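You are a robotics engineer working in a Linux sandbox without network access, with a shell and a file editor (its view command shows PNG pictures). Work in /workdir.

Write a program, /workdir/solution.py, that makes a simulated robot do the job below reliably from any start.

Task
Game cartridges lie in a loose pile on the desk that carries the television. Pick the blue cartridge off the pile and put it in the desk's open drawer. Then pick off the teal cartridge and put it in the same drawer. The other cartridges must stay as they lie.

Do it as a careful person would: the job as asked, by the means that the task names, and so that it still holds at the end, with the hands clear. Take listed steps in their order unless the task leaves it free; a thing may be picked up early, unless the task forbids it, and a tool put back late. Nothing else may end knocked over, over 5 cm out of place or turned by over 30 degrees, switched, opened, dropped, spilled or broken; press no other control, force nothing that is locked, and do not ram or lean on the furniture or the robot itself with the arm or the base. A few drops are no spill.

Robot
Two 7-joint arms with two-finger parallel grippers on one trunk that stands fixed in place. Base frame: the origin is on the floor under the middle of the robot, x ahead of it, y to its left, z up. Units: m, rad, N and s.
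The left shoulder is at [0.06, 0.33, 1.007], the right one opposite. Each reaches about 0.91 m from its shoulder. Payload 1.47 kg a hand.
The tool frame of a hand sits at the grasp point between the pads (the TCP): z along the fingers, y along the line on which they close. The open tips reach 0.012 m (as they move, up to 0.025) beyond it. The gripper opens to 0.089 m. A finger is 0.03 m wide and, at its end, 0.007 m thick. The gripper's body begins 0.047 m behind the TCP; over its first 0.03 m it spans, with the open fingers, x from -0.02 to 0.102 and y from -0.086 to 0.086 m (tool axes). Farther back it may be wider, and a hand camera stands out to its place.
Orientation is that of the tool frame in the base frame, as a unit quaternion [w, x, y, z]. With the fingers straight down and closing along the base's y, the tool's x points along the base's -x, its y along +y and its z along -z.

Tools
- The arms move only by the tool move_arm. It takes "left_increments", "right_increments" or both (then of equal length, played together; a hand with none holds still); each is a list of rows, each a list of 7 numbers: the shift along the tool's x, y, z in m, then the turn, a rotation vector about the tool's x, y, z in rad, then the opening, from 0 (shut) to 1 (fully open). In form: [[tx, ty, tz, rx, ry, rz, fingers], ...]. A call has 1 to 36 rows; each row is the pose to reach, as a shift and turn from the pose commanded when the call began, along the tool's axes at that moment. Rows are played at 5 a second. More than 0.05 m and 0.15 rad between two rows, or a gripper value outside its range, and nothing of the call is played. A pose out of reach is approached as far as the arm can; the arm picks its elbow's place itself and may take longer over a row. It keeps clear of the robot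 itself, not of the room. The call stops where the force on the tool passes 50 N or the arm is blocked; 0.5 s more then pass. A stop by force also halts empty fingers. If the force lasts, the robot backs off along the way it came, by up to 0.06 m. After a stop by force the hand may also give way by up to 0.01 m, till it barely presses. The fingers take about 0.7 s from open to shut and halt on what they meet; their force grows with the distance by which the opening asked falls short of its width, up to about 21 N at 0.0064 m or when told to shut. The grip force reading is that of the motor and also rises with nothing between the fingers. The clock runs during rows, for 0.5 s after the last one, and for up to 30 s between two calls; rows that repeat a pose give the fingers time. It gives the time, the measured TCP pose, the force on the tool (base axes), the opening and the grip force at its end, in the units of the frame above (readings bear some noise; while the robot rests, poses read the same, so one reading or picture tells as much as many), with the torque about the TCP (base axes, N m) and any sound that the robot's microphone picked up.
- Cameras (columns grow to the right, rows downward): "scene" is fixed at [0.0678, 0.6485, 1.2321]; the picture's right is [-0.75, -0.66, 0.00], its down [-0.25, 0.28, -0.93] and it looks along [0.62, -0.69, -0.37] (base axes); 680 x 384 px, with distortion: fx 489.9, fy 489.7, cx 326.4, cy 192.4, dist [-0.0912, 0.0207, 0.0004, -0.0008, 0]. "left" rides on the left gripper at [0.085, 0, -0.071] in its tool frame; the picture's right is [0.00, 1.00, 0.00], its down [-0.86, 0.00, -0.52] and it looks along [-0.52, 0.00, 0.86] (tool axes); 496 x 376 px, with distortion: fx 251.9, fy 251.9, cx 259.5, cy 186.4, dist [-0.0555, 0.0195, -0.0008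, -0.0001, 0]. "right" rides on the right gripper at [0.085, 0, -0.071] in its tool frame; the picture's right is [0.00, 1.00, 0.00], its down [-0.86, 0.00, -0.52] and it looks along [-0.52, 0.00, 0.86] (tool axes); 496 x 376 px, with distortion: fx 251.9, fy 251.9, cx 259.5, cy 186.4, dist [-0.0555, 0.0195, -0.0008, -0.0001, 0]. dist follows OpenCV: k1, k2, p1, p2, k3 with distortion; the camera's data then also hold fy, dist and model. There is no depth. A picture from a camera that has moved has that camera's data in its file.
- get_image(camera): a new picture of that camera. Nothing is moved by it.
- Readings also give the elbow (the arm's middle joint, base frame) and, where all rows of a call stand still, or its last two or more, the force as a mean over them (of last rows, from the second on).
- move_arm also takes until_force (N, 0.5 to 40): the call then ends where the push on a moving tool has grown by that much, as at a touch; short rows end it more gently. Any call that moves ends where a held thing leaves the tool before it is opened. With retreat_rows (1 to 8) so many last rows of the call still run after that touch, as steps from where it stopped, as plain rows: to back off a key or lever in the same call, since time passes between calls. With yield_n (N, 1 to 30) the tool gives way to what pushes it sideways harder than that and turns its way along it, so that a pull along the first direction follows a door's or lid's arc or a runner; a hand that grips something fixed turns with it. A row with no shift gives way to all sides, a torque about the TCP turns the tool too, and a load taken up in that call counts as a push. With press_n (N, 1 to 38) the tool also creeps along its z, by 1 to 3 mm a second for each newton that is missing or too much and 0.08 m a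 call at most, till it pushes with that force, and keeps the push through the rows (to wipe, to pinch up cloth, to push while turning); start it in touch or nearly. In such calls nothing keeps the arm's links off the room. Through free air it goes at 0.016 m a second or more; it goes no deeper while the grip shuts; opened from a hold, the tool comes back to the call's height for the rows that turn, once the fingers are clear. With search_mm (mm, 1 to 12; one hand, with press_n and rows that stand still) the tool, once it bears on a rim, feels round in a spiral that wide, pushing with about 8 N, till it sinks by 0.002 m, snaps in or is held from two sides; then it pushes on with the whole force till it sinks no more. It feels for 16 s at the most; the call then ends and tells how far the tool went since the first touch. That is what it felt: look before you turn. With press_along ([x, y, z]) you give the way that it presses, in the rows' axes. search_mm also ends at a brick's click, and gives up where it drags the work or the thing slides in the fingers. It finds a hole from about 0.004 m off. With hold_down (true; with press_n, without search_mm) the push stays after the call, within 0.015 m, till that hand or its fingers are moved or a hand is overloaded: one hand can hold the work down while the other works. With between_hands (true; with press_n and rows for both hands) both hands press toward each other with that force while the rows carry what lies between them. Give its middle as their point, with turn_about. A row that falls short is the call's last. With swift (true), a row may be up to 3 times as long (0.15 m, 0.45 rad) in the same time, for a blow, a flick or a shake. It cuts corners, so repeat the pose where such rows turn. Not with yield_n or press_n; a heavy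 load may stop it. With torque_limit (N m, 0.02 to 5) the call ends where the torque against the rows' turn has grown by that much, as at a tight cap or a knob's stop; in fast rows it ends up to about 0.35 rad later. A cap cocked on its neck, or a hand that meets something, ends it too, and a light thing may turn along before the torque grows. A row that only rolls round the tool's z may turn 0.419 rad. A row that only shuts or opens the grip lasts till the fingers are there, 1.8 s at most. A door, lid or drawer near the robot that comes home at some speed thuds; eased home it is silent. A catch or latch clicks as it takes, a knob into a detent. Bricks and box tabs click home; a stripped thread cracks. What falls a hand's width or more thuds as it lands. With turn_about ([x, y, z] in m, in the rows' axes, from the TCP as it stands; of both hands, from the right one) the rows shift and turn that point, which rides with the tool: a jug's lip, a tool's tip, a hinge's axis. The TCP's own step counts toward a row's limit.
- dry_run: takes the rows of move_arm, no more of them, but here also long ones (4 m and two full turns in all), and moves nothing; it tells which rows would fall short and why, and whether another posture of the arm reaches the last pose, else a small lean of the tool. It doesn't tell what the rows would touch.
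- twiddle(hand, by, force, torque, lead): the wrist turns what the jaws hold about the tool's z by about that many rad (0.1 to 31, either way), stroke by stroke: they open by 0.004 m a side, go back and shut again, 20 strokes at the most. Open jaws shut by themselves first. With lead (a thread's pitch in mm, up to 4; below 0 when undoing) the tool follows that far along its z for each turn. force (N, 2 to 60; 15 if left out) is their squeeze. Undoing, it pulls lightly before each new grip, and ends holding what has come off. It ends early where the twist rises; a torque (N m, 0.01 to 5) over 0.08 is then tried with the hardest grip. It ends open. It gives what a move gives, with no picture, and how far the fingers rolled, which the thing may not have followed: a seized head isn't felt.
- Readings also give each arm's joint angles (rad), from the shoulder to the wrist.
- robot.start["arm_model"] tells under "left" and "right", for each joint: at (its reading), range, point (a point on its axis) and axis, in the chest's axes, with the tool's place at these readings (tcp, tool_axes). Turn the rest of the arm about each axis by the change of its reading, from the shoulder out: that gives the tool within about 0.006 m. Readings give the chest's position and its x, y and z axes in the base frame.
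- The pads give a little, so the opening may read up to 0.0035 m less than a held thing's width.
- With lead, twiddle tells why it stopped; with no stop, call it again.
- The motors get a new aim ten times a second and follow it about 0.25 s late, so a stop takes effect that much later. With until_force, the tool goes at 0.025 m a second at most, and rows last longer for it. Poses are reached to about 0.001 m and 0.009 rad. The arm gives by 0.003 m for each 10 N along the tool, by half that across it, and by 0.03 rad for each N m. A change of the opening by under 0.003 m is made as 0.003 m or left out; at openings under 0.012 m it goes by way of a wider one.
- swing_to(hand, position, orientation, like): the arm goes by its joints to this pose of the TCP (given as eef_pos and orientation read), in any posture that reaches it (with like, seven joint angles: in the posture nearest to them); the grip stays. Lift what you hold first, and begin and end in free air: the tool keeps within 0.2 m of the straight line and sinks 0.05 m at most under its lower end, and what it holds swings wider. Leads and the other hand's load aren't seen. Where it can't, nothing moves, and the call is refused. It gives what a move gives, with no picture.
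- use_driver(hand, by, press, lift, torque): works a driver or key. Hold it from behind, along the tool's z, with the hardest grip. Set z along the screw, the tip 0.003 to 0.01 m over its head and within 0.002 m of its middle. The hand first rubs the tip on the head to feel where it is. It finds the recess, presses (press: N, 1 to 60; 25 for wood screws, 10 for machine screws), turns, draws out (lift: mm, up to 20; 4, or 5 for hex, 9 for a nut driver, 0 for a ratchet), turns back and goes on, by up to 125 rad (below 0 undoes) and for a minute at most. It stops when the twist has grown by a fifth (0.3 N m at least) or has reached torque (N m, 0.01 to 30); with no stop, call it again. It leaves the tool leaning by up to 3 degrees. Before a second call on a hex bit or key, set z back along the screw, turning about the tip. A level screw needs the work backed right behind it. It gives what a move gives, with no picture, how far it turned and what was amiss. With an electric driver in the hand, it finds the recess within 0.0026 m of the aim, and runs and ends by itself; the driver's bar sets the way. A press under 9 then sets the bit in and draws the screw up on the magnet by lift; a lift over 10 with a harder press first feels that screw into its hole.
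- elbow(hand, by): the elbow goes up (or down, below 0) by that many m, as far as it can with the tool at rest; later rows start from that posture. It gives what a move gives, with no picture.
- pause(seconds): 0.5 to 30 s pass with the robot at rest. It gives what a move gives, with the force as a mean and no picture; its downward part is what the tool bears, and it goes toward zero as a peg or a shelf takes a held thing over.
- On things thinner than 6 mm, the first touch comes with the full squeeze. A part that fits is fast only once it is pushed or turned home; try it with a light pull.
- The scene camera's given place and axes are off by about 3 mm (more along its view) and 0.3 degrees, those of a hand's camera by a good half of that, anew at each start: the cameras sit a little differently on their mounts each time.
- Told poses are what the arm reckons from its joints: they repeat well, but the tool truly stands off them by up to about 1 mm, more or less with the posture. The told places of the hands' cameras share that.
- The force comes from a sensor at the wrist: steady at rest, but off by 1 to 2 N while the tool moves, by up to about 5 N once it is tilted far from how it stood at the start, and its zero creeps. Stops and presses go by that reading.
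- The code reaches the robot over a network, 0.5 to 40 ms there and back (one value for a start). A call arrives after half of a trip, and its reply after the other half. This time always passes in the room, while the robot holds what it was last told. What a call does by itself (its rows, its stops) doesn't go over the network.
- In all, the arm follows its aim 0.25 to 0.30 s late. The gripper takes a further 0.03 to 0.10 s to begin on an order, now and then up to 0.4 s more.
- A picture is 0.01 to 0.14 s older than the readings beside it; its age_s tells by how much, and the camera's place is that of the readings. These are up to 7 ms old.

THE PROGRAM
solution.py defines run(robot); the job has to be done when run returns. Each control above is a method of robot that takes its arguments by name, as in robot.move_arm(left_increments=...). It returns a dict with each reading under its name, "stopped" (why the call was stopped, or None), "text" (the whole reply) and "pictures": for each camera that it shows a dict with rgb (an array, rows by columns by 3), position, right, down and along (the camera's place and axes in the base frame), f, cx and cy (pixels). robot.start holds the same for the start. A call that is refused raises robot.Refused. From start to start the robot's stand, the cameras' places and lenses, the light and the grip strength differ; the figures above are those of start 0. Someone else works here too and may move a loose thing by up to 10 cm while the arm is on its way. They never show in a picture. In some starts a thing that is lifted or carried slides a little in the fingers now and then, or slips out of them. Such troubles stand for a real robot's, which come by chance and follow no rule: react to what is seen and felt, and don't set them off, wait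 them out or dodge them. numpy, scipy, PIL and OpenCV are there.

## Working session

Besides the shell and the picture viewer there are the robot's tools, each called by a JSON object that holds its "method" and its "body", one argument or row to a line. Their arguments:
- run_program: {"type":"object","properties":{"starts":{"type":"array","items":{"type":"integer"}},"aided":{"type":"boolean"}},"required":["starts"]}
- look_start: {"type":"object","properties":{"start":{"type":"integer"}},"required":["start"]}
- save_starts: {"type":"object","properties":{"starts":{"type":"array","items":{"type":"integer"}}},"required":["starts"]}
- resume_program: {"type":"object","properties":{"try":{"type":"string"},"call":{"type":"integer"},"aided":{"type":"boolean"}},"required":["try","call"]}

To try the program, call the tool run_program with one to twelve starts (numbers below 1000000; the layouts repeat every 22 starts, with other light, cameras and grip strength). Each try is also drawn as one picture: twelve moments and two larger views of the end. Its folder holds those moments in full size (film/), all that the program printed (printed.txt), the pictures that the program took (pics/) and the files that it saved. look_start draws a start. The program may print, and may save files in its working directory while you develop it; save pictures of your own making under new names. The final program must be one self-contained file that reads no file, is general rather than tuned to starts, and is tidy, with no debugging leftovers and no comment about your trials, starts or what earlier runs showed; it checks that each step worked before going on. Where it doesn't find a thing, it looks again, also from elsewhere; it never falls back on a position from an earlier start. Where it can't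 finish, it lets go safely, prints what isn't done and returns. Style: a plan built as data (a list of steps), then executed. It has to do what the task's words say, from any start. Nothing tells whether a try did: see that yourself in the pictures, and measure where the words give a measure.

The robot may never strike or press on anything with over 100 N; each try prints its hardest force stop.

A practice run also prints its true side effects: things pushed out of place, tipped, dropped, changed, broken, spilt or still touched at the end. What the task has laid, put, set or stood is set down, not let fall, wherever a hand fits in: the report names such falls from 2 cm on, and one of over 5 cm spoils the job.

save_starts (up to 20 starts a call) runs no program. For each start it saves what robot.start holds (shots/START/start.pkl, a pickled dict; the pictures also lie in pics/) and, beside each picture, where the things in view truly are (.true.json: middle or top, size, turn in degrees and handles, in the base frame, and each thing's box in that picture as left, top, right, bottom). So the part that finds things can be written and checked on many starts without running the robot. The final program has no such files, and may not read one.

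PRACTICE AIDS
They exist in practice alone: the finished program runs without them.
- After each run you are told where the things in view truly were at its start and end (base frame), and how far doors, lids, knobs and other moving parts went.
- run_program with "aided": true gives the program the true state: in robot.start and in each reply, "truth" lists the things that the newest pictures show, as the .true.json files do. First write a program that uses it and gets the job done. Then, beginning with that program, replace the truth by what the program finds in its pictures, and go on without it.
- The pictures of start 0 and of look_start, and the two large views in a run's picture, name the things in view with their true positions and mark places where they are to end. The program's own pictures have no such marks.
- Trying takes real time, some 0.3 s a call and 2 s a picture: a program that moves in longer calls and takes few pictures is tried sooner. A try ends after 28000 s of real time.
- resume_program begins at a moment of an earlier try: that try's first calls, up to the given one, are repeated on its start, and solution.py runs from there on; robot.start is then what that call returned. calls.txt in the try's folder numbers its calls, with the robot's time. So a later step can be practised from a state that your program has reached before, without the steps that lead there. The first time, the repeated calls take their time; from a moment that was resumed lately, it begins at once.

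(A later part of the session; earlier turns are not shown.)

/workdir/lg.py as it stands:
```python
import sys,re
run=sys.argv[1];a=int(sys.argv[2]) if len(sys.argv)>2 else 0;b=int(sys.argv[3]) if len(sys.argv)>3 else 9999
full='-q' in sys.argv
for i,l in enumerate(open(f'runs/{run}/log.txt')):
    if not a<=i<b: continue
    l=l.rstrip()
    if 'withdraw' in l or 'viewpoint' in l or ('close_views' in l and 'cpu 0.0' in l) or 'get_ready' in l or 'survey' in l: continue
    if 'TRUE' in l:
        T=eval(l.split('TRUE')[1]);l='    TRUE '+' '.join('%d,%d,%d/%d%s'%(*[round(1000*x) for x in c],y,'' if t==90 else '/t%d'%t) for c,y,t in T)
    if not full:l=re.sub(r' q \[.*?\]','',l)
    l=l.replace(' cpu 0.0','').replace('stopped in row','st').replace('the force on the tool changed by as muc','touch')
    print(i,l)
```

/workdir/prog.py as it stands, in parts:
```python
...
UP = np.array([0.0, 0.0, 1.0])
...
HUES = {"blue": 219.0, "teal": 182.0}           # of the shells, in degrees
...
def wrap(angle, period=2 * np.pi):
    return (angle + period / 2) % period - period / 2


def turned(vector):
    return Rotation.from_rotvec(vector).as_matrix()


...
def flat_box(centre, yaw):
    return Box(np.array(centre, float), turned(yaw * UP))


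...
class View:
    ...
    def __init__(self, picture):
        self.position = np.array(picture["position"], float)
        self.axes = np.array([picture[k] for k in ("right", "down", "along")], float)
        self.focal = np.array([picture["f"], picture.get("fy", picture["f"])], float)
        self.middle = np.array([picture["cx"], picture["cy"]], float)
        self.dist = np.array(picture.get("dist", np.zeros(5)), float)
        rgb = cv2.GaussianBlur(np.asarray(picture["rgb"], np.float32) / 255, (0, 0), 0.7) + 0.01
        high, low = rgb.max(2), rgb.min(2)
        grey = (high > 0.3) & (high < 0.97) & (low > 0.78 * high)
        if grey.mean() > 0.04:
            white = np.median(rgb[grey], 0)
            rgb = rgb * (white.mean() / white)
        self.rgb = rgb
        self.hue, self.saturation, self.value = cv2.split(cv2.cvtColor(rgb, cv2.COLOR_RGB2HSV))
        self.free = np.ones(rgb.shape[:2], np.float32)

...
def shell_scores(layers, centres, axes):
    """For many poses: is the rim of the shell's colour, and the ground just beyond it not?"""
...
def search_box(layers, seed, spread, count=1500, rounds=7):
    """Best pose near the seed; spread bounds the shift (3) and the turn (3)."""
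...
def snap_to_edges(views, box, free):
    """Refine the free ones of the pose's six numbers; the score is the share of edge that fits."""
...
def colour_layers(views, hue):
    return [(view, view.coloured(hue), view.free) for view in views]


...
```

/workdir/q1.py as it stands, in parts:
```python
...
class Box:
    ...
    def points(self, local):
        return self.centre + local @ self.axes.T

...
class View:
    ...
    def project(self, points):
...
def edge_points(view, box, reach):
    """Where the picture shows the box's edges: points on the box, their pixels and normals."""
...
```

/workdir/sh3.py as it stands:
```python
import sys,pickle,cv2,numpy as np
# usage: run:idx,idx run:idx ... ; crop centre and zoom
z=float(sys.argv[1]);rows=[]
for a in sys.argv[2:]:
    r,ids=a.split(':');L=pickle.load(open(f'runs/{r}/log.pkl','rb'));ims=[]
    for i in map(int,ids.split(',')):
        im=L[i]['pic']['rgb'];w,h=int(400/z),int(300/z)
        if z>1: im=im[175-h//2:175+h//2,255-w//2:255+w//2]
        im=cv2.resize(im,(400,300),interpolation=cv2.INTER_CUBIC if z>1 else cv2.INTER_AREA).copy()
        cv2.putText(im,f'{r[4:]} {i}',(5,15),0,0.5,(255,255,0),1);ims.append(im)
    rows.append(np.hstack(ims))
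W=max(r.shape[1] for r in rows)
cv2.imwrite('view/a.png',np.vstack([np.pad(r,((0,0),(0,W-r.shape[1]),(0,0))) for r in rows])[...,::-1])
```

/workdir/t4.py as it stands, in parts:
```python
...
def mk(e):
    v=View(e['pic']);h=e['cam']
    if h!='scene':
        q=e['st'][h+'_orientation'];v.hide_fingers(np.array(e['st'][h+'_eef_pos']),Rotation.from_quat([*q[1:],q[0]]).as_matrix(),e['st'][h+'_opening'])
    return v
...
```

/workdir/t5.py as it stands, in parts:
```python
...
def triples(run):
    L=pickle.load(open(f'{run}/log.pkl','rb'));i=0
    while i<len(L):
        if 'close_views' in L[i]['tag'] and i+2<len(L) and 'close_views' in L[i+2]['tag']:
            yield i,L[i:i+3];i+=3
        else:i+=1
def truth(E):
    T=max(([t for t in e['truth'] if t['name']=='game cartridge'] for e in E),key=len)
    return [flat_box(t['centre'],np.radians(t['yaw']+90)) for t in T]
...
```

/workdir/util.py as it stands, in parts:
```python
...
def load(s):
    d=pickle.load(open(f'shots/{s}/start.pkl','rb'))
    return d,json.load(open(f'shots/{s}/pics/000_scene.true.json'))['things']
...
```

{"method": "run_program", "body": {
  "starts": [5,13,1,4,7,12,15,0],
  "aided": true
}}

```text
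start 5: the program ran to its end; ended at 269 s after 167 calls; force stops 0; side effects: none; picture: runs/011_start5/film.png
truly, at the start (base frame, m): game cartridge middle [0.772, -0.055, 0.83], turned -45.0 degrees; near maple desk drawer compartment top [0.733, 0.157, 0.678], turned -132.0 degrees; game cartridge middle [0.768, -0.059, 0.818], turned -45.0 degrees; game cartridge middle [0.829, -0.012, 0.818], turned -45.0 degrees; game cartridge middle [0.769, -0.072, 0.806], turned -45.0 degrees
truly, at the end (base frame, m): game cartridge middle [0.803, 0.267, 0.684], turned -44.0 degrees; near maple desk drawer compartment top [0.733, 0.157, 0.678], turned -132.0 degrees; game cartridge middle [0.736, 0.194, 0.684], turned -43.0 degrees; game cartridge middle [0.829, -0.012, 0.818], turned -45.0 degrees
truly, parts that move: near maple desk drawer slides from 0 (shut) to 280 (open) mm: 280 at the start, 280 to 280 on the way, 280 at the end; television source button slides from 0 (shut) to 3 (open) mm: -0 at the start, -0 to -0 on the way, -0 at the end; television power button slides from 0 (shut) to 3 (open) mm: -0 at the start, -0 to -0 on the way, -0 at the end
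Could not ease the teal cartridge out: the cartridge is no longer between the fingers.
Could not pick the teal cartridge off the pile: the cartridge is no longer between the fingers.
Both cartridges lie in the drawer.

start 13: the program ran to its end; ended at 205 s after 125 calls; force stops 0; side effects: none; picture: runs/011_start13/film.png
truly, at the start (base frame, m): game cartridge middle [0.772, -0.055, 0.83], turned -45.0 degrees; near maple desk drawer compartment top [0.733, 0.157, 0.678], turned -132.0 degrees; game cartridge middle [0.768, -0.059, 0.818], turned -45.0 degrees; game cartridge middle [0.829, -0.012, 0.818], turned -45.0 degrees; near maple desk drawer middle [0.713, 0.179, 0.699], slid to 0.28 (shut 0.0, open 0.28); game cartridge middle [0.769, -0.072, 0.806], turned -45.0 degrees
truly, at the end (base frame, m): game cartridge middle [0.801, 0.269, 0.684], turned -43.0 degrees; near maple desk drawer compartment top [0.733, 0.157, 0.678], turned -132.0 degrees; game cartridge middle [0.734, 0.195, 0.684], turned -42.0 degrees; game cartridge middle [0.83, -0.012, 0.818], turned -45.0 degrees
truly, parts that move: near maple desk drawer slides from 0 (shut) to 280 (open) mm: 280 at the start, 280 to 280 on the way, 280 at the end; television source button slides from 0 (shut) to 3 (open) mm: -0 at the start, -0 to -0 on the way, -0 at the end; television power button slides from 0 (shut) to 3 (open) mm: -0 at the start, -0 to -0 on the way, -0 at the end
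Both cartridges lie in the drawer.

start 1: the program ran to its end; ended at 199 s after 125 calls; force stops 0; side effects: none; picture: runs/011_start1/film.png
truly, at the start (base frame, m): game cartridge middle [0.737, -0.02, 0.83], turned -45.0 degrees; near maple desk drawer compartment top [0.698, 0.192, 0.678], turned -132.0 degrees; game cartridge middle [0.732, -0.024, 0.818], turned -45.0 degrees; game cartridge middle [0.794, 0.023, 0.818], turned -45.0 degrees
truly, at the end (base frame, m): game cartridge middle [0.76, 0.306, 0.684], turned -42.0 degrees; near maple desk drawer compartment top [0.698, 0.192, 0.678], turned -132.0 degrees; game cartridge middle [0.694, 0.233, 0.684], turned -41.0 degrees; game cartridge middle [0.794, 0.023, 0.818], turned -45.0 degrees
truly, parts that move: alarm clock hour button slides from 0 (shut) to 3 (open) mm: -0 at the start, -0 to -0 on the way, -0 at the end; near maple desk drawer slides from 0 (shut) to 280 (open) mm: 280 at the start, 280 to 280 on the way, 280 at the end; television source button slides from 0 (shut) to 3 (open) mm: -0 at the start, -0 to -0 on the way, -0 at the end; television power button slides from 0 (shut) to 3 (open) mm: -0 at the start, -0 to -0 on the way, -0 at the end
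Both cartridges lie in the drawer.

start 4: the program ran to its end; ended at 197 s after 125 calls; force stops 0; side effects: none; picture: runs/011_start4/film.png
truly, at the start (base frame, m): game cartridge middle [0.737, -0.019, 0.83], turned -45.0 degrees; near maple desk drawer compartment top [0.698, 0.192, 0.678], turned -132.0 degrees; game cartridge middle [0.732, -0.024, 0.818], turned -45.0 degrees; game cartridge middle [0.794, 0.023, 0.818], turned -45.0 degrees
truly, at the end (base frame, m): game cartridge middle [0.758, 0.31, 0.684], turned -41.0 degrees; near maple desk drawer compartment top [0.698, 0.192, 0.678], turned -132.0 degrees; game cartridge middle [0.698, 0.244, 0.684], turned -41.0 degrees; game cartridge middle [0.794, 0.023, 0.818], turned -45.0 degrees; alarm clock hour button middle [0.492, -0.725, 0.938], slid to -0.0 (shut 0.0, open 0.003); alarm clock minute button middle [0.463, -0.753, 0.938], slid to -0.0 (shut 0.0, open 0.003)
truly, parts that move: alarm clock hour button slides from 0 (shut) to 3 (open) mm: -0 at the start, -0 to -0 on the way, -0 at the end; alarm clock minute button slides from 0 (shut) to 3 (open) mm: -0 at the start, -0 to -0 on the way, -0 at the end; near maple desk drawer slides from 0 (shut) to 280 (open) mm: 280 at the start, 280 to 280 on the way, 280 at the end; television source button slides from 0 (shut) to 3 (open) mm: -0 at the start, -0 to -0 on the way, -0 at the end; television power button slides from 0 (shut) to 3 (open) mm: -0 at the start, -0 to -0 on the way, -0 at the end
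Both cartridges lie in the drawer.

start 7: the program ran to its end; ended at 202 s after 125 calls; force stops 0; side effects: none; picture: runs/011_start7/film.png
truly, at the start (base frame, m): game cartridge middle [0.737, -0.019, 0.83], turned -45.0 degrees; near maple desk drawer compartment top [0.698, 0.192, 0.678], turned -132.0 degrees; game cartridge middle [0.732, -0.024, 0.818], turned -45.0 degrees; game cartridge middle [0.794, 0.023, 0.818], turned -45.0 degrees; game cartridge middle [0.734, -0.037, 0.806], turned -45.0 degrees; near maple desk drawer middle [0.677, 0.214, 0.699], slid to 0.28 (shut 0.0, open 0.28); game cartridge middle [0.785, 0.029, 0.806], turned -45.0 degrees
truly, at the end (base frame, m): game cartridge middle [0.762, 0.309, 0.684], turned -40.0 degrees; near maple desk drawer compartment top [0.698, 0.192, 0.678], turned -132.0 degrees; game cartridge middle [0.701, 0.242, 0.684], turned -41.0 degrees; game cartridge middle [0.794, 0.024, 0.818], turned -45.0 degrees
truly, parts that move: near maple desk drawer slides from 0 (shut) to 280 (open) mm: 280 at the start, 280 to 280 on the way, 280 at the end; television source button slides from 0 (shut) to 3 (open) mm: -0 at the start, -0 to -0 on the way, -0 at the end; television power button slides from 0 (shut) to 3 (open) mm: -0 at the start, -0 to -0 on the way, -0 at the end
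Both cartridges lie in the drawer.

start 12: the program ran to its end; ended at 202 s after 126 calls; force stops 0; side effects: none; picture: runs/011_start12/film.png
truly, at the start (base frame, m): game cartridge middle [0.772, -0.055, 0.83], turned -45.0 degrees; near maple desk drawer compartment top [0.733, 0.157, 0.678], turned -132.0 degrees; game cartridge middle [0.768, -0.059, 0.818], turned -45.0 degrees; game cartridge middle [0.829, -0.012, 0.818], turned -45.0 degrees; game cartridge middle [0.769, -0.072, 0.806], turned -45.0 degrees; near maple desk drawer middle [0.713, 0.179, 0.699], slid to 0.28 (shut 0.0, open 0.28)
truly, at the end (base frame, m): game cartridge middle [0.798, 0.268, 0.684], turned -43.0 degrees; near maple desk drawer compartment top [0.733, 0.157, 0.678], turned -132.0 degrees; game cartridge middle [0.732, 0.194, 0.684], turned -43.0 degrees; game cartridge middle [0.829, -0.012, 0.818], turned -45.0 degrees
truly, parts that move: near maple desk drawer slides from 0 (shut) to 280 (open) mm: 280 at the start, 280 to 280 on the way, 280 at the end; television source button slides from 0 (shut) to 3 (open) mm: -0 at the start, -0 to -0 on the way, -0 at the end; television power button slides from 0 (shut) to 3 (open) mm: -0 at the start, -0 to -0 on the way, -0 at the end
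Could not ease the teal cartridge out: the cartridge is no longer between the fingers.
Both cartridges lie in the drawer.

start 15: the program ran to its end; ended at 206 s after 125 calls; force stops 0; side effects: none; picture: runs/011_start15/film.png
truly, at the start (base frame, m): game cartridge middle [0.772, -0.055, 0.83], turned -45.0 degrees; near maple desk drawer compartment top [0.733, 0.157, 0.678], turned -132.0 degrees; game cartridge middle [0.768, -0.059, 0.818], turned -45.0 degrees; game cartridge middle [0.829, -0.012, 0.818], turned -45.0 degrees; game cartridge middle [0.769, -0.072, 0.806], turned -45.0 degrees
truly, at the end (base frame, m): game cartridge middle [0.801, 0.267, 0.684], turned -43.0 degrees; near maple desk drawer compartment top [0.733, 0.157, 0.678], turned -132.0 degrees; game cartridge middle [0.74, 0.2, 0.684], turned -44.0 degrees; game cartridge middle [0.829, -0.012, 0.818], turned -45.0 degrees
truly, parts that move: near maple desk drawer slides from 0 (shut) to 280 (open) mm: 280 at the start, 280 to 280 on the way, 280 at the end; television source button slides from 0 (shut) to 3 (open) mm: -0 at the start, -0 to -0 on the way, -0 at the end; television power button slides from 0 (shut) to 3 (open) mm: -0 at the start, -0 to -0 on the way, -0 at the end
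Both cartridges lie in the drawer.

start 0: the program ran to its end; ended at 237 s after 157 calls; force stops 0; side effects: none; picture: runs/011_start0/film.png
truly, at the start (base frame, m): game cartridge middle [0.843, -0.055, 0.83], turned -45.0 degrees; near maple desk drawer compartment top [0.804, 0.156, 0.678], turned -132.0 degrees; game cartridge middle [0.838, -0.06, 0.818], turned -45.0 degrees; game cartridge middle [0.9, -0.012, 0.818], turned -45.0 degrees
truly, at the end (base frame, m): game cartridge middle [0.874, 0.259, 0.684], turned -52.0 degrees; near maple desk drawer compartment top [0.804, 0.156, 0.678], turned -132.0 degrees; game cartridge middle [0.803, 0.195, 0.684], turned -41.0 degrees; game cartridge middle [0.9, -0.012, 0.818], turned -45.0 degrees
truly, parts that move: near maple desk drawer slides from 0 (shut) to 280 (open) mm: 280 at the start, 280 to 280 on the way, 280 at the end; television source button slides from 0 (shut) to 3 (open) mm: -0 at the start, -0 to -0 on the way, -0 at the end; television power button slides from 0 (shut) to 3 (open) mm: -0 at the start, -0 to -0 on the way, -0 at the end
Could not pick the blue cartridge off the pile: the fingers have no room beside the blue cartridge.
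Could not ease the teal cartridge out: the cartridge is no longer between the fingers.
Could not pick the teal cartridge off the pile: the fingers shut to 0.070 m without a hold on the cartridge.
Both cartridges lie in the drawer.
```

```bash
cd /workdir && python3 lg.py 011_start0 30 400 | grep -v "  pic " | cut -c1-190 | awk '/TRUE/{print substr($0,1,75);next}1' | head -170
```

```text
30   l feel_floor/rise t27.7 [0.8718, 0.2484, 0.8879] op 0.0887 0.0 F [0.4, -0.8, -0.4]
31 STEP find ('blue',)
35     TRUE 843,-55,830/-45 838,-60,818/-45 900,-12,818/-45
37     TRUE 843,-55,830/-45 838,-60,818/-45 900,-12,818/-45 840,-72,806/-45
44   > measure_cartridge [0.8435, -0.0527, 0.8255] yaw44.8 sl0.0 sc0.75
45   > measure_support [0.8407, -0.0596, 0.8135] yaw-45.2 sl0.0 sc0.29
46 STEP ease_out ('blue',)
47   r ease_out/take/come_down t44.4 [0.8433, -0.0524, 0.8872] op 0.0887 0.1 F [-0.2, -0.7, 0.1] cpu 4.3
49   > follow_cartridge [0.8405, -0.0538, 0.8255] yaw44.9 sl0.0 sc0.72
50   r ease_out/take/feel_top/fingers t46.4 [0.8432, -0.0524, 0.887] op 0.0448 0.1 F [-0.3, -0.6, -0.2] cpu 0.1
51   r ease_out/take/feel_top t47.3 [0.8374, -0.0577, 0.8706] op 0.0448 0.0 F [-0.1, -0.5, -0.5]
52   r ease_out/take/feel_top/lower t48.8 [0.8379, -0.0561, 0.863] op 0.0448 0.3 F [-0.2, -0.1, 0.2] st 5 (right hand): touch
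53   r ease_out/take/feel_top/rise t49.5 [0.8378, -0.0564, 0.8693] op 0.0448 0.1 F [-0.1, -0.6, -0.5]
54   r ease_out/take/feel_top/fingers t51.4 [0.8377, -0.0564, 0.869] op 0.0887 0.1 F [-0.3, -0.4, 0.0]
55   r ease_out/take t52.3 [0.8405, -0.0543, 0.8624] op 0.0887 0.1 F [-0.6, -0.4, 0.3]
56   r ease_out/take/lower t53.7 [0.8394, -0.0533, 0.8506] op 0.0887 0.0 F [-0.4, -0.1, 0.3]
58   > follow_cartridge [0.8427, -0.0522, 0.83] yaw44.9 sl0.0 sc0.91
59   r ease_out/take/shut/fingers t55.7 [0.8396, -0.0534, 0.8509] op 0.07 21.3 F [-0.3, -0.5, 0.3] cpu 0.1
60     TRUE 842,-53,830/-45 838,-60,818/-45 900,-12,818/-45 840,-72,806/-45
61   > take ('right', array([ 0., 40.]), 0, np.float64(0.008), '[0.8427, -0.0522, 0.83] yaw44.9 sl0.0 sc0.91', None)
62   r ease_out t58.4 [0.8132, -0.0586, 0.8611] op 0.07 20.7 F [-0.1, -0.3, 0.1]
63     TRUE 816,-60,833/-92/t94 838,-60,818/-45 900,-12,818/-45 840,-72,806
64   r ease_out/set_down/lower t59.5 [0.8129, -0.0584, 0.8577] op 0.07 21.4 F [0.1, -0.1, 0.8] st 3 (right hand): touch
65     TRUE 816,-60,830/-92 838,-60,818/-45 900,-12,818/-45 840,-72,806/-45
66   r ease_out/set_down/let_go/fingers t61.5 [0.8129, -0.0585, 0.8577] op 0.0887 0.1 F [-0.3, -0.2, -0.1]
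67   r ease_out/set_down/rise t62.4 [0.8127, -0.0588, 0.8874] op 0.0887 0.1 F [-0.3, -0.6, -0.3]
68 STEP find ('blue',)
75   > measure_cartridge [0.8222, -0.0543, 0.8183] yaw87.9 sl0.0 sc0.70
76   > measure_support [0.8452, -0.0523, 0.8063] yaw45.1 sl0.0 sc0.30
77 STEP pick ('blue',)
78 TROUBLE pick the fingers have no room beside the blue cartridge
79 STEP recover ()
80   r recover/let_go/fingers t73.2 [0.7705, -0.112, 0.9239] op 0.0887 0.0 F [-0.2, -0.3, 0.2] cpu 3.9
84     TRUE 816,-60,830/-92 838,-60,818/-45 900,-12,818/-45
85 STEP find ('blue',)
88     TRUE 816,-60,830/-92 838,-60,818/-45 900,-12,818/-45 840,-72,806/-45
95   > measure_cartridge [0.8166, -0.0582, 0.8317] yaw-2.4 sl0.0 sc0.58
96   > measure_support [0.8389, -0.0575, 0.8197] yaw44.6 sl0.0 sc0.47
97 STEP ease_out ('blue',)
98 STEP pick ('blue',)
102     TRUE 816,-60,830/-92 838,-60,818/-45 900,-12,818/-45
103   l pick/take/use/swing t93.8 [0.7551, -0.0273, 0.9708] op 0.0887 0.1 F [0.0, -0.4, -0.6]
104     TRUE 816,-60,830/-92 838,-60,818/-45 900,-12,818/-45 840,-72,806/-4
105   l pick/take/come_down t95.8 [0.8037, -0.0579, 0.8839] op 0.0887 0.1 F [0.7, -0.7, -0.5]
107   > follow_cartridge [0.8164, -0.0626, 0.8317] yaw-2.7 sl0.0 sc0.88
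108   l pick/take t96.8 [0.8035, -0.0612, 0.8614] op 0.0887 0.1 F [0.4, -0.6, -0.8] cpu 0.1
109   l pick/take/lower t98.7 [0.8022, -0.062, 0.8427] op 0.0887 0.1 F [0.9, -0.7, -0.8]
111   > follow_cartridge [0.8151, -0.064, 0.8317] yaw-2.4 sl0.0 sc0.53
112   l pick/take/shut/fingers t100.5 [0.8022, -0.062, 0.8427] op 0.07 21.1 F [1.0, -0.8, -0.6] cpu 0.1
113     TRUE 816,-61,830/-92 838,-60,818/-45 900,-12,818/-45 840,-72,806/-4
114   > take ('left', array([ 0., 52.]), 0.008, np.float64(0.0185), '[0.8151, -0.064, 0.8317] yaw-2.4 sl0.0 sc0.53', '[0.8733, 0.2573, 0.6908] yaw37.8 sl0.0 sc0.00')
115   l pick t101.8 [0.8106, -0.0618, 0.8883] op 0.07 21.1 F [0.5, -0.4, -1.1]
116     TRUE 825,-61,875/-92 838,-60,818/-45 900,-12,818/-45 840,-72,806/-4
117 STEP put ('blue',)
118   l put/come_down t106.1 [0.8635, 0.2492, 0.7221] op 0.07 21.0 F [0.2, -0.1, -1.5]
119     TRUE 874,259,709/-53 838,-60,818/-45 900,-12,818/-45 956,44,806/-45
120   l put/set_down/lower t108.5 [0.8633, 0.2498, 0.7021] op 0.07 20.7 F [-0.1, -0.7, -1.1] st 10 (left hand): touch
121     TRUE 874,260,689/-53 838,-60,818/-45 900,-12,818/-45 956,44,806/-45
122   l put/set_down/let_go/fingers t110.3 [0.8632, 0.2494, 0.702] op 0.0887 0.1 F [0.4, -0.9, -1.5]
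123     TRUE 874,259,684/-52 838,-60,818/-45 900,-12,818/-45 956,44,806/-45
124   l put/set_down/rise t112.2 [0.862, 0.2497, 0.8876] op 0.0887 0.1 F [0.2, -0.7, -1.2]
125 STEP check ('blue',)
132   > measure_cartridge [0.8738, 0.2588, 0.6862] yaw37.5 sl0.0 sc0.73
133 STEP find ('teal',)
137     TRUE 874,259,684/-52 838,-60,818/-45 900,-12,818/-45
139     TRUE 874,259,684/-52 838,-60,818/-45 900,-12,818/-45 840,-72,806/-4
146   > measure_cartridge [0.8382, -0.0567, 0.8201] yaw45.0 sl0.0 sc0.66
147   > measure_support [0.8368, -0.068, 0.8081] yaw-45.0 sl0.0 sc0.41
148 STEP ease_out ('teal',)
149   r ease_out/take/come_down t136.6 [0.8379, -0.0567, 0.8828] op 0.0887 0.1 F [0.1, -0.4, -0.3] cpu 4.0
151   > follow_cartridge [0.8376, -0.0566, 0.8201] yaw45.0 sl0.0 sc0.91
152   r ease_out/take/feel_top/fingers t138.6 [0.8379, -0.0567, 0.882] op 0.0445 0.0 F [0.1, -0.3, -0.6] cpu 0.1
153   r ease_out/take/feel_top t139.4 [0.835, -0.0589, 0.8667] op 0.0445 0.1 F [-0.3, -0.7, 0.6]
154   r ease_out/take/feel_top/lower t141.3 [0.8354, -0.0597, 0.8512] op 0.0448 0.1 F [0.0, -0.1, 1.0] st 7 (right hand): touch
155     TRUE 874,259,684/-52 838,-59,818/-45 900,-12,818/-45 840,-72,806/-4
156   r ease_out/take/feel_top/rise t142.0 [0.835, -0.0597, 0.8571] op 0.0445 0.0 F [-0.1, -0.4, -0.1]
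157   r ease_out/take/feel_top/fingers t144.0 [0.835, -0.0595, 0.8571] op 0.0887 0.0 F [-0.1, -0.3, -0.3]
158   r ease_out/take t144.7 [0.8378, -0.0563, 0.8504] op 0.0887 0.0 F [0.1, -0.1, -0.3]
159   r ease_out/take/lower t146.8 [0.8373, -0.0583, 0.8411] op 0.0887 0.1 F [-0.4, -0.2, 0.2]
161   > follow_cartridge [0.8397, -0.0552, 0.8182] yaw45.0 sl0.0 sc0.45
162   r ease_out/take/shut/fingers t148.8 [0.837, -0.0579, 0.8398] op 0.07 20.9 F [-0.1, 0.2, 0.1] cpu 0.1
163     TRUE 874,259,684/-52 838,-59,818/-45 900,-12,818/-45 840,-72,806/-4
164   > take ('right', array([ 0., 40.]), 0, np.float64(0.008), '[0.8397, -0.0552, 0.8182] yaw45.0 sl0.0 sc0.45', '[0.8733, 0.2573, 0.6908] yaw37.8 sl0.0 sc0.00')
165   r ease_out t151.5 [0.8089, -0.0679, 0.8484] op 0.058 0.4 F [0.2, -0.3, 0.0] st 11 (right hand): the held thing left the tool; the comm
166     TRUE 874,259,684/-52 809,-63,819/-86/t87 900,-12,818/-45 840,-72,80
167 TROUBLE ease_out the cartridge is no longer between the fingers
168 STEP recover ()
169   r recover/let_go/fingers t153.2 [0.8089, -0.0678, 0.8484] op 0.0887 0.0 F [0.1, -0.2, -0.2]
170     TRUE 874,259,684/-52 809,-61,818/-84 900,-12,818/-45 840,-72,806/-4
174     TRUE 874,259,684/-52 809,-61,818/-84 900,-12,818/-45
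175 STEP find ('teal',)
178     TRUE 874,259,684/-52 809,-61,818/-84 900,-12,818/-45 840,-72,806/-4
185   > measure_cartridge [0.8128, -0.0558, 0.8041] yaw-84.5 sl0.0 sc0.68
186 STEP ease_out ('teal',)
187 STEP pick ('teal',)
188   r pick/take/come_down t167.6 [0.8136, -0.0559, 0.8608] op 0.0887 0.2 F [-0.3, -0.4, 0.1] cpu 2.4
190   > follow_cartridge [0.8103, -0.0577, 0.8041] yaw-84.4 sl0.0 sc0.72
191   r pick/take/feel_top/fingers t169.6 [0.8134, -0.056, 0.8617] op 0.0448 0.0 F [-0.3, 0.1, 0.3] cpu 0.1
192   r pick/take/feel_top t170.3 [0.8072, -0.0574, 0.8509] op 0.0448 0.0 F [-0.3, 0.1, 0.6]
193   r pick/take/feel_top/lower t171.3 [0.8071, -0.0577, 0.8509] op 0.0448 0.1 F [-0.6, -0.4, 0.6] st 3 (right hand): touch
194     TRUE 874,259,684/-52 808,-61,818/-84 900,-12,818/-45 840,-72,806/-4
195   r pick/take/feel_top/rise t172.1 [0.8071, -0.0584, 0.8563] op 0.0448 0.2 F [0.0, -0.6, -0.3]
196   r pick/take/feel_top/fingers t174.0 [0.8071, -0.0585, 0.8564] op 0.0887 0.0 F [0.0, -0.5, -0.3]
197   r pick/take t174.7 [0.8115, -0.0574, 0.8502] op 0.0887 0.1 F [-0.5, -0.4, -0.1]
198   r pick/take/lower t176.3 [0.8104, -0.0582, 0.8342] op 0.0887 0.1 F [-0.2, -0.5, 0.4]
200   > follow_cartridge [0.8088, -0.0595, 0.8179] yaw-84.4 sl0.0 sc0.40
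201   r pick/take/shut/fingers t178.3 [0.8104, -0.0579, 0.8349] op 0.07 20.3 F [-0.2, -0.4, 0.2] cpu 0.1
202     TRUE 874,259,684/-52 809,-60,818/-84 900,-12,818/-45 841,-71,806/-4
203 TROUBLE take the fingers shut to 0.070 m without a hold on the cartridge
204 TROUBLE pick the fingers shut to 0.070 m without a hold on the cartridge
205 STEP recover ()
206   r recover/let_go/fingers t180.0 [0.8099, -0.0576, 0.8343] op 0.0887 0.1 F [-0.1, -0.3, 0.0]
210     TRUE 874,259,684/-52 809,-60,818/-84 900,-12,818/-45
211 STEP find ('teal',)
214     TRUE 874,259,684/-52 809,-60,818/-84 900,-12,818/-45 841,-71,806/-4
221   > measure_cartridge [0.8095, -0.0577, 0.8311] yaw5.7 sl0.0 sc0.84
222   > measure_support [0.8415, -0.0685, 0.8191] yaw44.8 sl0.0 sc0.52
223 STEP ease_out ('teal',)
224 STEP pick ('teal',)
228     TRUE 874,259,684/-52 809,-60,818/-84 900,-12,818/-45
229   l pick/take/use/swing t202.6 [0.7489, -0.0245, 0.9714] op 0.0887 0.0 F [0.4, -0.7, -0.2]
230     TRUE 874,259,684/-52 809,-60,818/-84 900,-12,818/-45 841,-71,806/-4
231   l pick/take/come_down t205.5 [0.7914, -0.0604, 0.8814] op 0.0887 0.0 F [0.1, -0.8, -0.8]
233   > follow_cartridge [0.8054, -0.0647, 0.8311] yaw5.8 sl0.0 sc0.50
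234   l pick/take t206.5 [0.7876, -0.067, 0.8628] op 0.0887 0.0 F [0.6, 0.0, -1.0] cpu 0.1
235   l pick/take/lower t208.4 [0.7877, -0.067, 0.8422] op 0.0887 0.0 F [0.7, -0.6, -0.9]
237   > follow_cartridge [0.8029, -0.0589, 0.8311] yaw5.6 sl0.0 sc0.53
238   l pick/take/shut/fingers t210.4 [0.7875, -0.0666, 0.8421] op 0.07 21.3 F [0.5, -0.9, -1.1] cpu 0.1
239     TRUE 874,259,684/-52 811,-63,818/-83 900,-12,818/-45 841,-71,806/-4
240   > take ('left', array([ 0., 48.]), 0.014, np.float64(0.0185), '[0.8029, -0.0589, 0.8311] yaw5.6 sl0.0 sc0.53', '[0.7988, 0.1898, 0.6908] yaw47.8 sl0.0 sc0.00')
241   l pick t211.6 [0.7983, -0.0697, 0.8881] op 0.07 20.6 F [0.8, -0.9, -1.6]
242     TRUE 874,259,684/-52 822,-66,864/-83 900,-12,818/-45 841,-71,806/-4
243 STEP put ('teal',)
244   l put/come_down t215.3 [0.7879, 0.1767, 0.7233] op 0.07 21.2 F [0.0, -1.0, -1.6]
245     TRUE 874,259,684/-52 803,195,699/-41 900,-12,818/-45 892,-6,806/-45
246   l put/set_down/lower t217.2 [0.7878, 0.1764, 0.7083] op 0.07 21.2 F [0.1, -0.4, -0.5] st 7 (left hand): touchh
247     TRUE 874,259,684/-52 803,195,684/-41 900,-12,818/-45 892,-6,806/-45
248   l put/set_down/let_go/fingers t219.2 [0.7878, 0.1765, 0.7083] op 0.0887 0.1 F [-0.2, -0.4, -1.0]
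249   l put/set_down/rise t220.9 [0.7873, 0.1766, 0.888] op 0.0887 0.1 F [0.2, -0.1, -1.5]
250 STEP check ('teal',)
252     TRUE 874,259,684/-52 803,195,684/-41 900,-12,818/-45 892,-6,806/-45
255     TRUE 874,259,684/-52 803,195,684/-41 900,-12,818/-45 892,-6,806/-45
259   > measure_cartridge [0.8043, 0.1938, 0.6815] yaw48.7 sl0.0 sc0.83
260 STEP check ('blue',)
261   l check/locate/close_views t229.6 [0.7387, 0.2677, 0.8984] op 0.0887 0.1 F [1.0, -1.5, 0.1] cpu 1.1
262     TRUE 874,259,684/-52 803,195,684/-41 900,-12,818/-45 956,44,806/-45
268   > measure_cartridge [0.8757, 0.2571, 0.6836] yaw37.6 sl0.0 sc0.72
272     TRUE 874,259,684/-52 803,195,684/-41 900,-12,818/-45
```

```bash
cd /workdir && grep -n "pic \|measure_c" runs/011_start0/log.txt | sed -n 7,45p | cut -c1-120; cat t4.py t5.py t6.py
```

```text
40:  pic 6 right find/locate/close_views cpu 0.0
42:  pic 7 right find/locate/close_views cpu 0.0
44:  pic 8 right find/locate/close_views cpu 0.0
45:  > measure_cartridge [0.8435, -0.0527, 0.8255] yaw44.8 sl0.0 sc0.75
49:  pic 9 right ease_out/take/confirm cpu 0.0
58:  pic 10 right ease_out/take/confirm cpu 0.0
71:  pic 11 right find/locate/close_views cpu 0.0
73:  pic 12 right find/locate/close_views cpu 0.0
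75:  pic 13 right find/locate/close_views cpu 0.0
76:  > measure_cartridge [0.8222, -0.0543, 0.8183] yaw87.9 sl0.0 sc0.70
91:  pic 14 right find/locate/close_views cpu 0.0
93:  pic 15 right find/locate/close_views cpu 0.0
95:  pic 16 right find/locate/close_views cpu 0.0
96:  > measure_cartridge [0.8166, -0.0582, 0.8317] yaw-2.4 sl0.0 sc0.58
107:  pic 17 left pick/take/confirm cpu 0.0
111:  pic 18 left pick/take/confirm cpu 0.0
128:  pic 19 left check/locate/close_views cpu 0.0
130:  pic 20 left check/locate/close_views cpu 0.0
132:  pic 21 left check/locate/close_views cpu 0.0
133:  > measure_cartridge [0.8738, 0.2588, 0.6862] yaw37.5 sl0.0 sc0.73
142:  pic 22 right find/locate/close_views cpu 0.0
144:  pic 23 right find/locate/close_views cpu 0.0
146:  pic 24 right find/locate/close_views cpu 0.0
147:  > measure_cartridge [0.8382, -0.0567, 0.8201] yaw45.0 sl0.0 sc0.66
151:  pic 25 right ease_out/take/confirm cpu 0.0
161:  pic 26 right ease_out/take/confirm cpu 0.0
181:  pic 27 right find/locate/close_views cpu 0.0
183:  pic 28 right find/locate/close_views cpu 0.0
185:  pic 29 right find/locate/close_views cpu 0.0
186:  > measure_cartridge [0.8128, -0.0558, 0.8041] yaw-84.5 sl0.0 sc0.68
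190:  pic 30 right pick/take/confirm cpu 0.0
200:  pic 31 right pick/take/confirm cpu 0.0
217:  pic 32 right find/locate/close_views cpu 0.0
219:  pic 33 right find/locate/close_views cpu 0.0
221:  pic 34 right find/locate/close_views cpu 0.0
222:  > measure_cartridge [0.8095, -0.0577, 0.8311] yaw5.7 sl0.0 sc0.84
233:  pic 35 left pick/take/confirm cpu 0.0
237:  pic 36 left pick/take/confirm cpu 0.0
254:  pic 37 left check/locate/close_views cpu 0.0
import pickle,time
from prog import *
from t1 import carts
def mk(e):
    v=View(e['pic']);h=e['cam']
    if h!='scene':
        q=e['st'][h+'_orientation'];v.hide_fingers(np.array(e['st'][h+'_eef_pos']),Rotation.from_quat([*q[1:],q[0]]).as_matrix(),e['st'][h+'_opening'])
    return v
if __name__=='__main__':
  for s in range(5,17):
    L={e['tag']:e for e in pickle.load(open(f'runs/006_start{s}/log.pkl','rb'))[::-1]}
    b=np.array(carts(L['SR'])[0]['centre']);o=np.array([t for t in L['D1']['truth'] if 'top' in t][0]['top'])
    A=turned(np.radians(48)*UP)*[1,-1,1];t0=time.time()
    m,a=spot_drawer([mk(L[k]) for k in('SL','SR')],b)
    print(s,np.round((m-o)@A,3),round(np.degrees(a),1),'%.1fs'%(time.time()-t0),end=' ')
    try:
        d=measure_drawer([mk(L[k]) for k in('F1','D1','D2')],m,a);c=(d.middle-o)@A
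        print(np.round([c[0]-d.half[0],c[0]+d.half[0],c[1]-d.half[1],c[1]+d.half[1],d.rim,d.front,d.top],3),round(np.degrees(bearing(d.axes[:,1])),1),'%.1fs'%(time.time()-t0))
    except Trouble as e: print(e)
import pickle,time,glob,sys
from prog import *
from t4 import mk
def triples(run):
    L=pickle.load(open(f'{run}/log.pkl','rb'));i=0
    while i<len(L):
        if 'close_views' in L[i]['tag'] and i+2<len(L) and 'close_views' in L[i+2]['tag']:
            yield i,L[i:i+3];i+=3
        else:i+=1
def truth(E):
    T=max(([t for t in e['truth'] if t['name']=='game cartridge'] for e in E),key=len)
    return [flat_box(t['centre'],np.radians(t['yaw']+90)) for t in T]
if __name__=='__main__':
  for run in sorted(glob.glob('runs/010_*')):
    for i,E in triples(run):
        if not E[0]['tag'].startswith('find'):continue
        T=truth(E);c='blue' if T[0].centre[2]>.79 else 'teal';t=T[c=='teal'];V=[mk(e) for e in E]
        if abs(t.yaw-.785)>.03:continue
        box=measure_cartridge(V,HUES[c],t)
        sup=min((b for b in T if abs(b.centre[2]-t.centre[2]+.012)<.003),key=lambda b:np.linalg.norm(b.centre-t.centre))
        points = box.points(np.vstack([outline(0, 24) - (THICK + drop) * UP for drop in (.004, .006, .008, .01,.012)]))
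        hues=np.arange(0,360,15);out=[]
        for view in V[:1]:
            px=view.project(points)[None];shown=sample(view.free*~view.silhouette(box.corners(),2),px)
            votes=np.array([(sample(view.coloured(h,pale=True),px)*shown).sum() for h in hues])/shown.sum()
        fits={}
        for h in hues[votes>.08]:
            f=measure_support(V,box,h);fits[int(h)]=(round(float(votes[hues==h][0]),2),round(f.score,2),int(1000*np.linalg.norm(f.centre-box.centre-sup.centre+t.centre)))
        print(run[9:],i,c,fits)
from t5 import *
for run in sorted(glob.glob('runs/010_*')):
    out=[]
    for i,E in triples(run):
        if not E[0]['tag'].startswith('find') or i>26:continue
        T=truth(E);c='blue' if T[0].centre[2]>.79 else 'teal';t=T[c=='teal'];V=[mk(e) for e in E]
        box=measure_cartridge(V,HUES[c],t)
        sup=min((b for b in T if abs(b.centre[2]-t.centre[2]+.012)<.003),key=lambda b:np.linalg.norm(b.centre-t.centre))
        t0=time.time();f=measure_support(V,box)
        out.append('%.1f/%.2f/%.1fs'%(1000*np.linalg.norm(f.centre-box.centre-sup.centre+t.centre),f.score,time.time()-t0))
    print(run,out)
```

```bash
cd /workdir && python3 sh3.py 1 011_start0:11,12,13 011_start0:27,28,29 011_start0:32,33,34
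```

```text
(no output)
```

View /workdir/view/a.png

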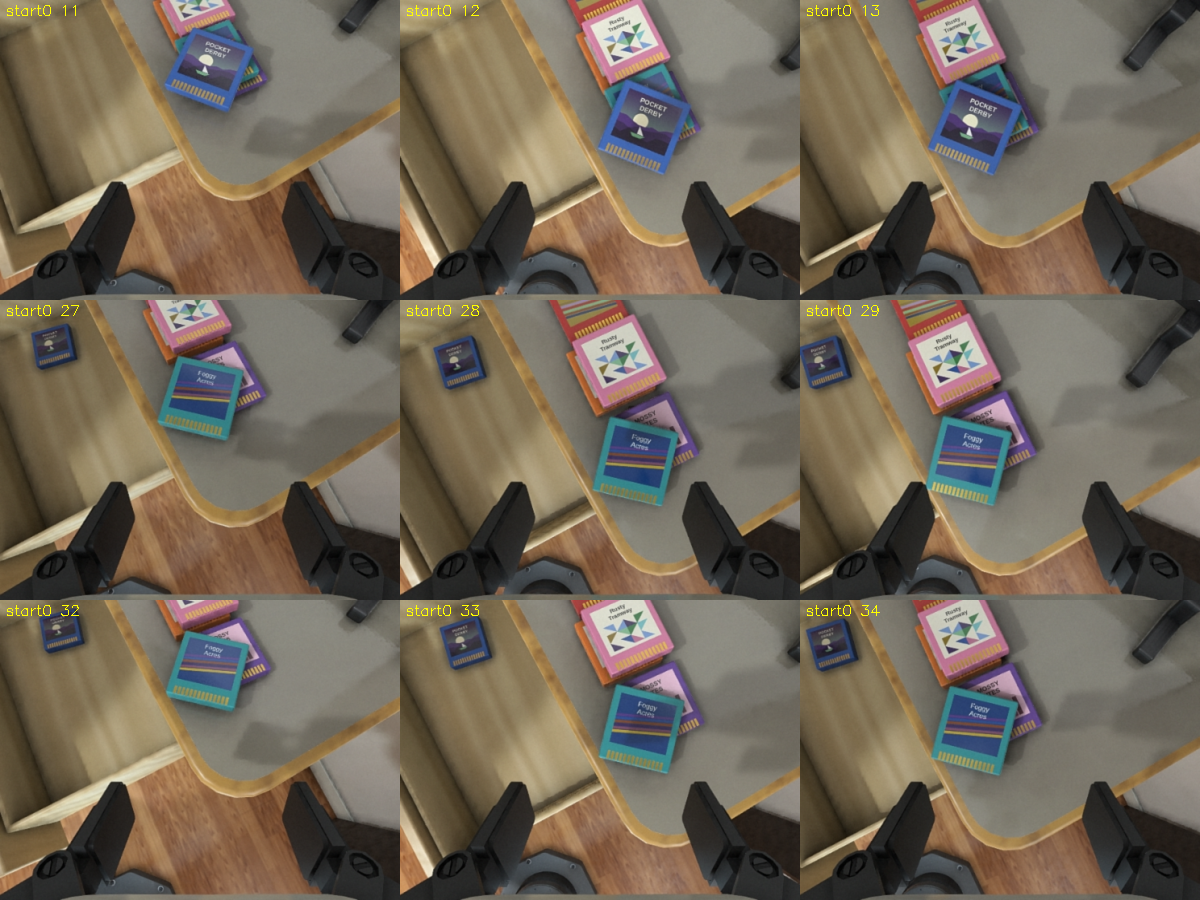

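```bash
cd /workdir && cat > t7.py <<'E'
from t5 import *
import prog
def pick_truth(E):
    # which truth cartridge the views aim at: nearest to the middle ray of view 2
    T=truth(E);return T
def cases(pat):
    for run in sorted(sum((glob.glob('runs/'+p) for p in pat),[])):
        for i,E in triples(run):
            T=truth(E);tag=E[0]['step']
            c='blue' if 'blue' in tag else 'teal'
            pos=np.array(E[1]['pic']['position'])/2+np.array(E[2]['pic']['position'])/2
            t=min(T[:2],key=lambda b:np.linalg.norm((b.centre-pos)[:2]-[.025,0])) if E[0]['tag'].startswith('check') else (T[0] if c=='blue' or T[0].centre[2]>.79 else T[1])
            yield run,i,c,t,T,E
if __name__=='__main__':
  for run,i,c,t,T,E in cases(['011_start0']):
    if i not in (11,27,6,14):continue
    views=[mk(e) for e in E];hue=HUES[c]
    layers = colour_layers(views, hue)
    flat = search_box(layers, flat_box(t.centre,0), [.02, .02, .015, 0, 0, np.pi / 4])
    f=lambda b:(np.round((b.centre-t.centre)*1000,1).tolist(),round(np.degrees(wrap(b.yaw-t.yaw,np.pi)),1),round(b.score,3))
    print(run,i,c,'flat',f(flat))
    for q in (0,np.pi/2):
        w=search_box(layers, replace(flat, axes=flat.axes @ turned(q * UP)), [.004, .004, .004, 0, 0, .04], 300, 5)
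        print('   way',f(w),'snap',f(snap_to_edges(views,w,[0,1,2,5])))
    print('   from truth',f(snap_to_edges(views,t,[0,1,2,5])), shell_scores(layers,t.centre[None],t.axes[None]))
E
python3 t7.py
```

```text
runs/011_start0 6 teal flat ([-5.8, -4.0, -18.5], np.float64(0.3), 0.132)
   way ([-5.8, -4.0, -18.5], np.float64(0.3), 0.132) snap ([-4.4, -3.2, -17.9], np.float64(-0.2), 0.516)
   way ([-4.8, -8.4, -18.9], np.float64(-89.3), 0.114) snap ([-4.6, -6.5, -17.2], np.float64(89.9), 0.432)
   from truth ([0.6, 2.4, -4.6], np.float64(-0.3), 0.719) [-0.12890718]
runs/011_start0 11 blue flat ([-0.7, 3.2, -1.5], np.float64(-0.0), 0.828)
   way ([-0.7, 3.2, -1.5], np.float64(-0.0), 0.828) snap ([1.0, 2.9, -2.6], np.float64(-0.2), 0.516)
   way ([4.2, 5.5, -8.1], np.float64(89.2), 0.799) snap ([6.1, 5.6, -16.0], np.float64(89.9), 0.682)
   from truth ([1.1, 2.9, -2.7], np.float64(-0.1), 0.505) [0.4857272]
runs/011_start0 14 teal flat ([23.0, 3.2, -15.0], np.float64(46.0), 0.396)
   way ([23.0, 3.3, -15.0], np.float64(45.8), 0.396) snap ([25.6, 4.1, -17.4], np.float64(47.0), 0.5)
   way ([24.7, 4.8, -17.2], np.float64(-44.5), 0.364) snap ([24.4, 7.0, -16.3], np.float64(-43.1), 0.37)
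   from truth ([0.6, 1.9, -2.8], np.float64(-0.4), 0.583) [-0.14863662]
runs/011_start0 27 teal flat ([-2.1, 3.1, -2.6], np.float64(-1.0), 0.852)
   way ([-2.1, 3.1, -2.6], np.float64(-1.0), 0.852) snap ([0.3, 3.7, -4.3], np.float64(-0.4), 0.683)
   way ([5.0, 4.4, -7.3], np.float64(89.6), 0.825) snap ([3.8, 5.2, -16.4], np.float64(89.6), 0.672)
   from truth ([0.3, 3.7, -4.3], np.float64(-0.5), 0.677) [0.47931768]
```

```bash
cd /workdir && cat > t8.py <<'E'
from t5 import *
run,i,c,k=sys.argv[1],int(sys.argv[2]),sys.argv[3],int(sys.argv[4])
E=pickle.load(open(f'runs/{run}/log.pkl','rb'))[i:i+3];T=truth(E);t=T[k]
views=[mk(e) for e in E];rows=[]
b=snap_to_edges(views,t,[0,1,2,5])
w=search_box(colour_layers(views,HUES[c]), replace(b, axes=b.axes @ turned(np.pi/2 * UP)), [.004, .004, .004, 0, 0, .04], 300, 5)
w=snap_to_edges(views,w,[0,1,2,5])
for box in (b,w):
    print(np.round((box.centre-t.centre)*1000,1),box.score);ims=[]
    for v,e in zip(views,E):
        m=v.project(t.centre).astype(int);Z=3;h=80;im=np.pad(e['pic']['rgb'],((h,h),(h,h),(0,0)))[m[1]:m[1]+2*h,m[0]:m[0]+2*h]
        im=cv2.resize(im,None,fx=Z,fy=Z,interpolation=cv2.INTER_CUBIC)
        P=lambda p:tuple(np.round((p-m+h+.5)*Z-.5).astype(int).tolist())
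        local,targets,normal,n=edge_points(v,box,2.5)
        for p,q in zip(v.project(box.points(local)),targets):
            cv2.circle(im,P(p),1,(255,255,255),-1);cv2.circle(im,P(q),1,(255,0,0),-1)
        ims.append(im)
    rows.append(np.hstack(ims))
cv2.imwrite('view/a.png',np.vstack(rows)[...,::-1])
E
python3 t8.py 011_start0 11 blue 0
```

```text
[ 1.1  2.9 -2.7] 0.5052083333333334
[  6.2   5.7 -16.3] 0.703125
```

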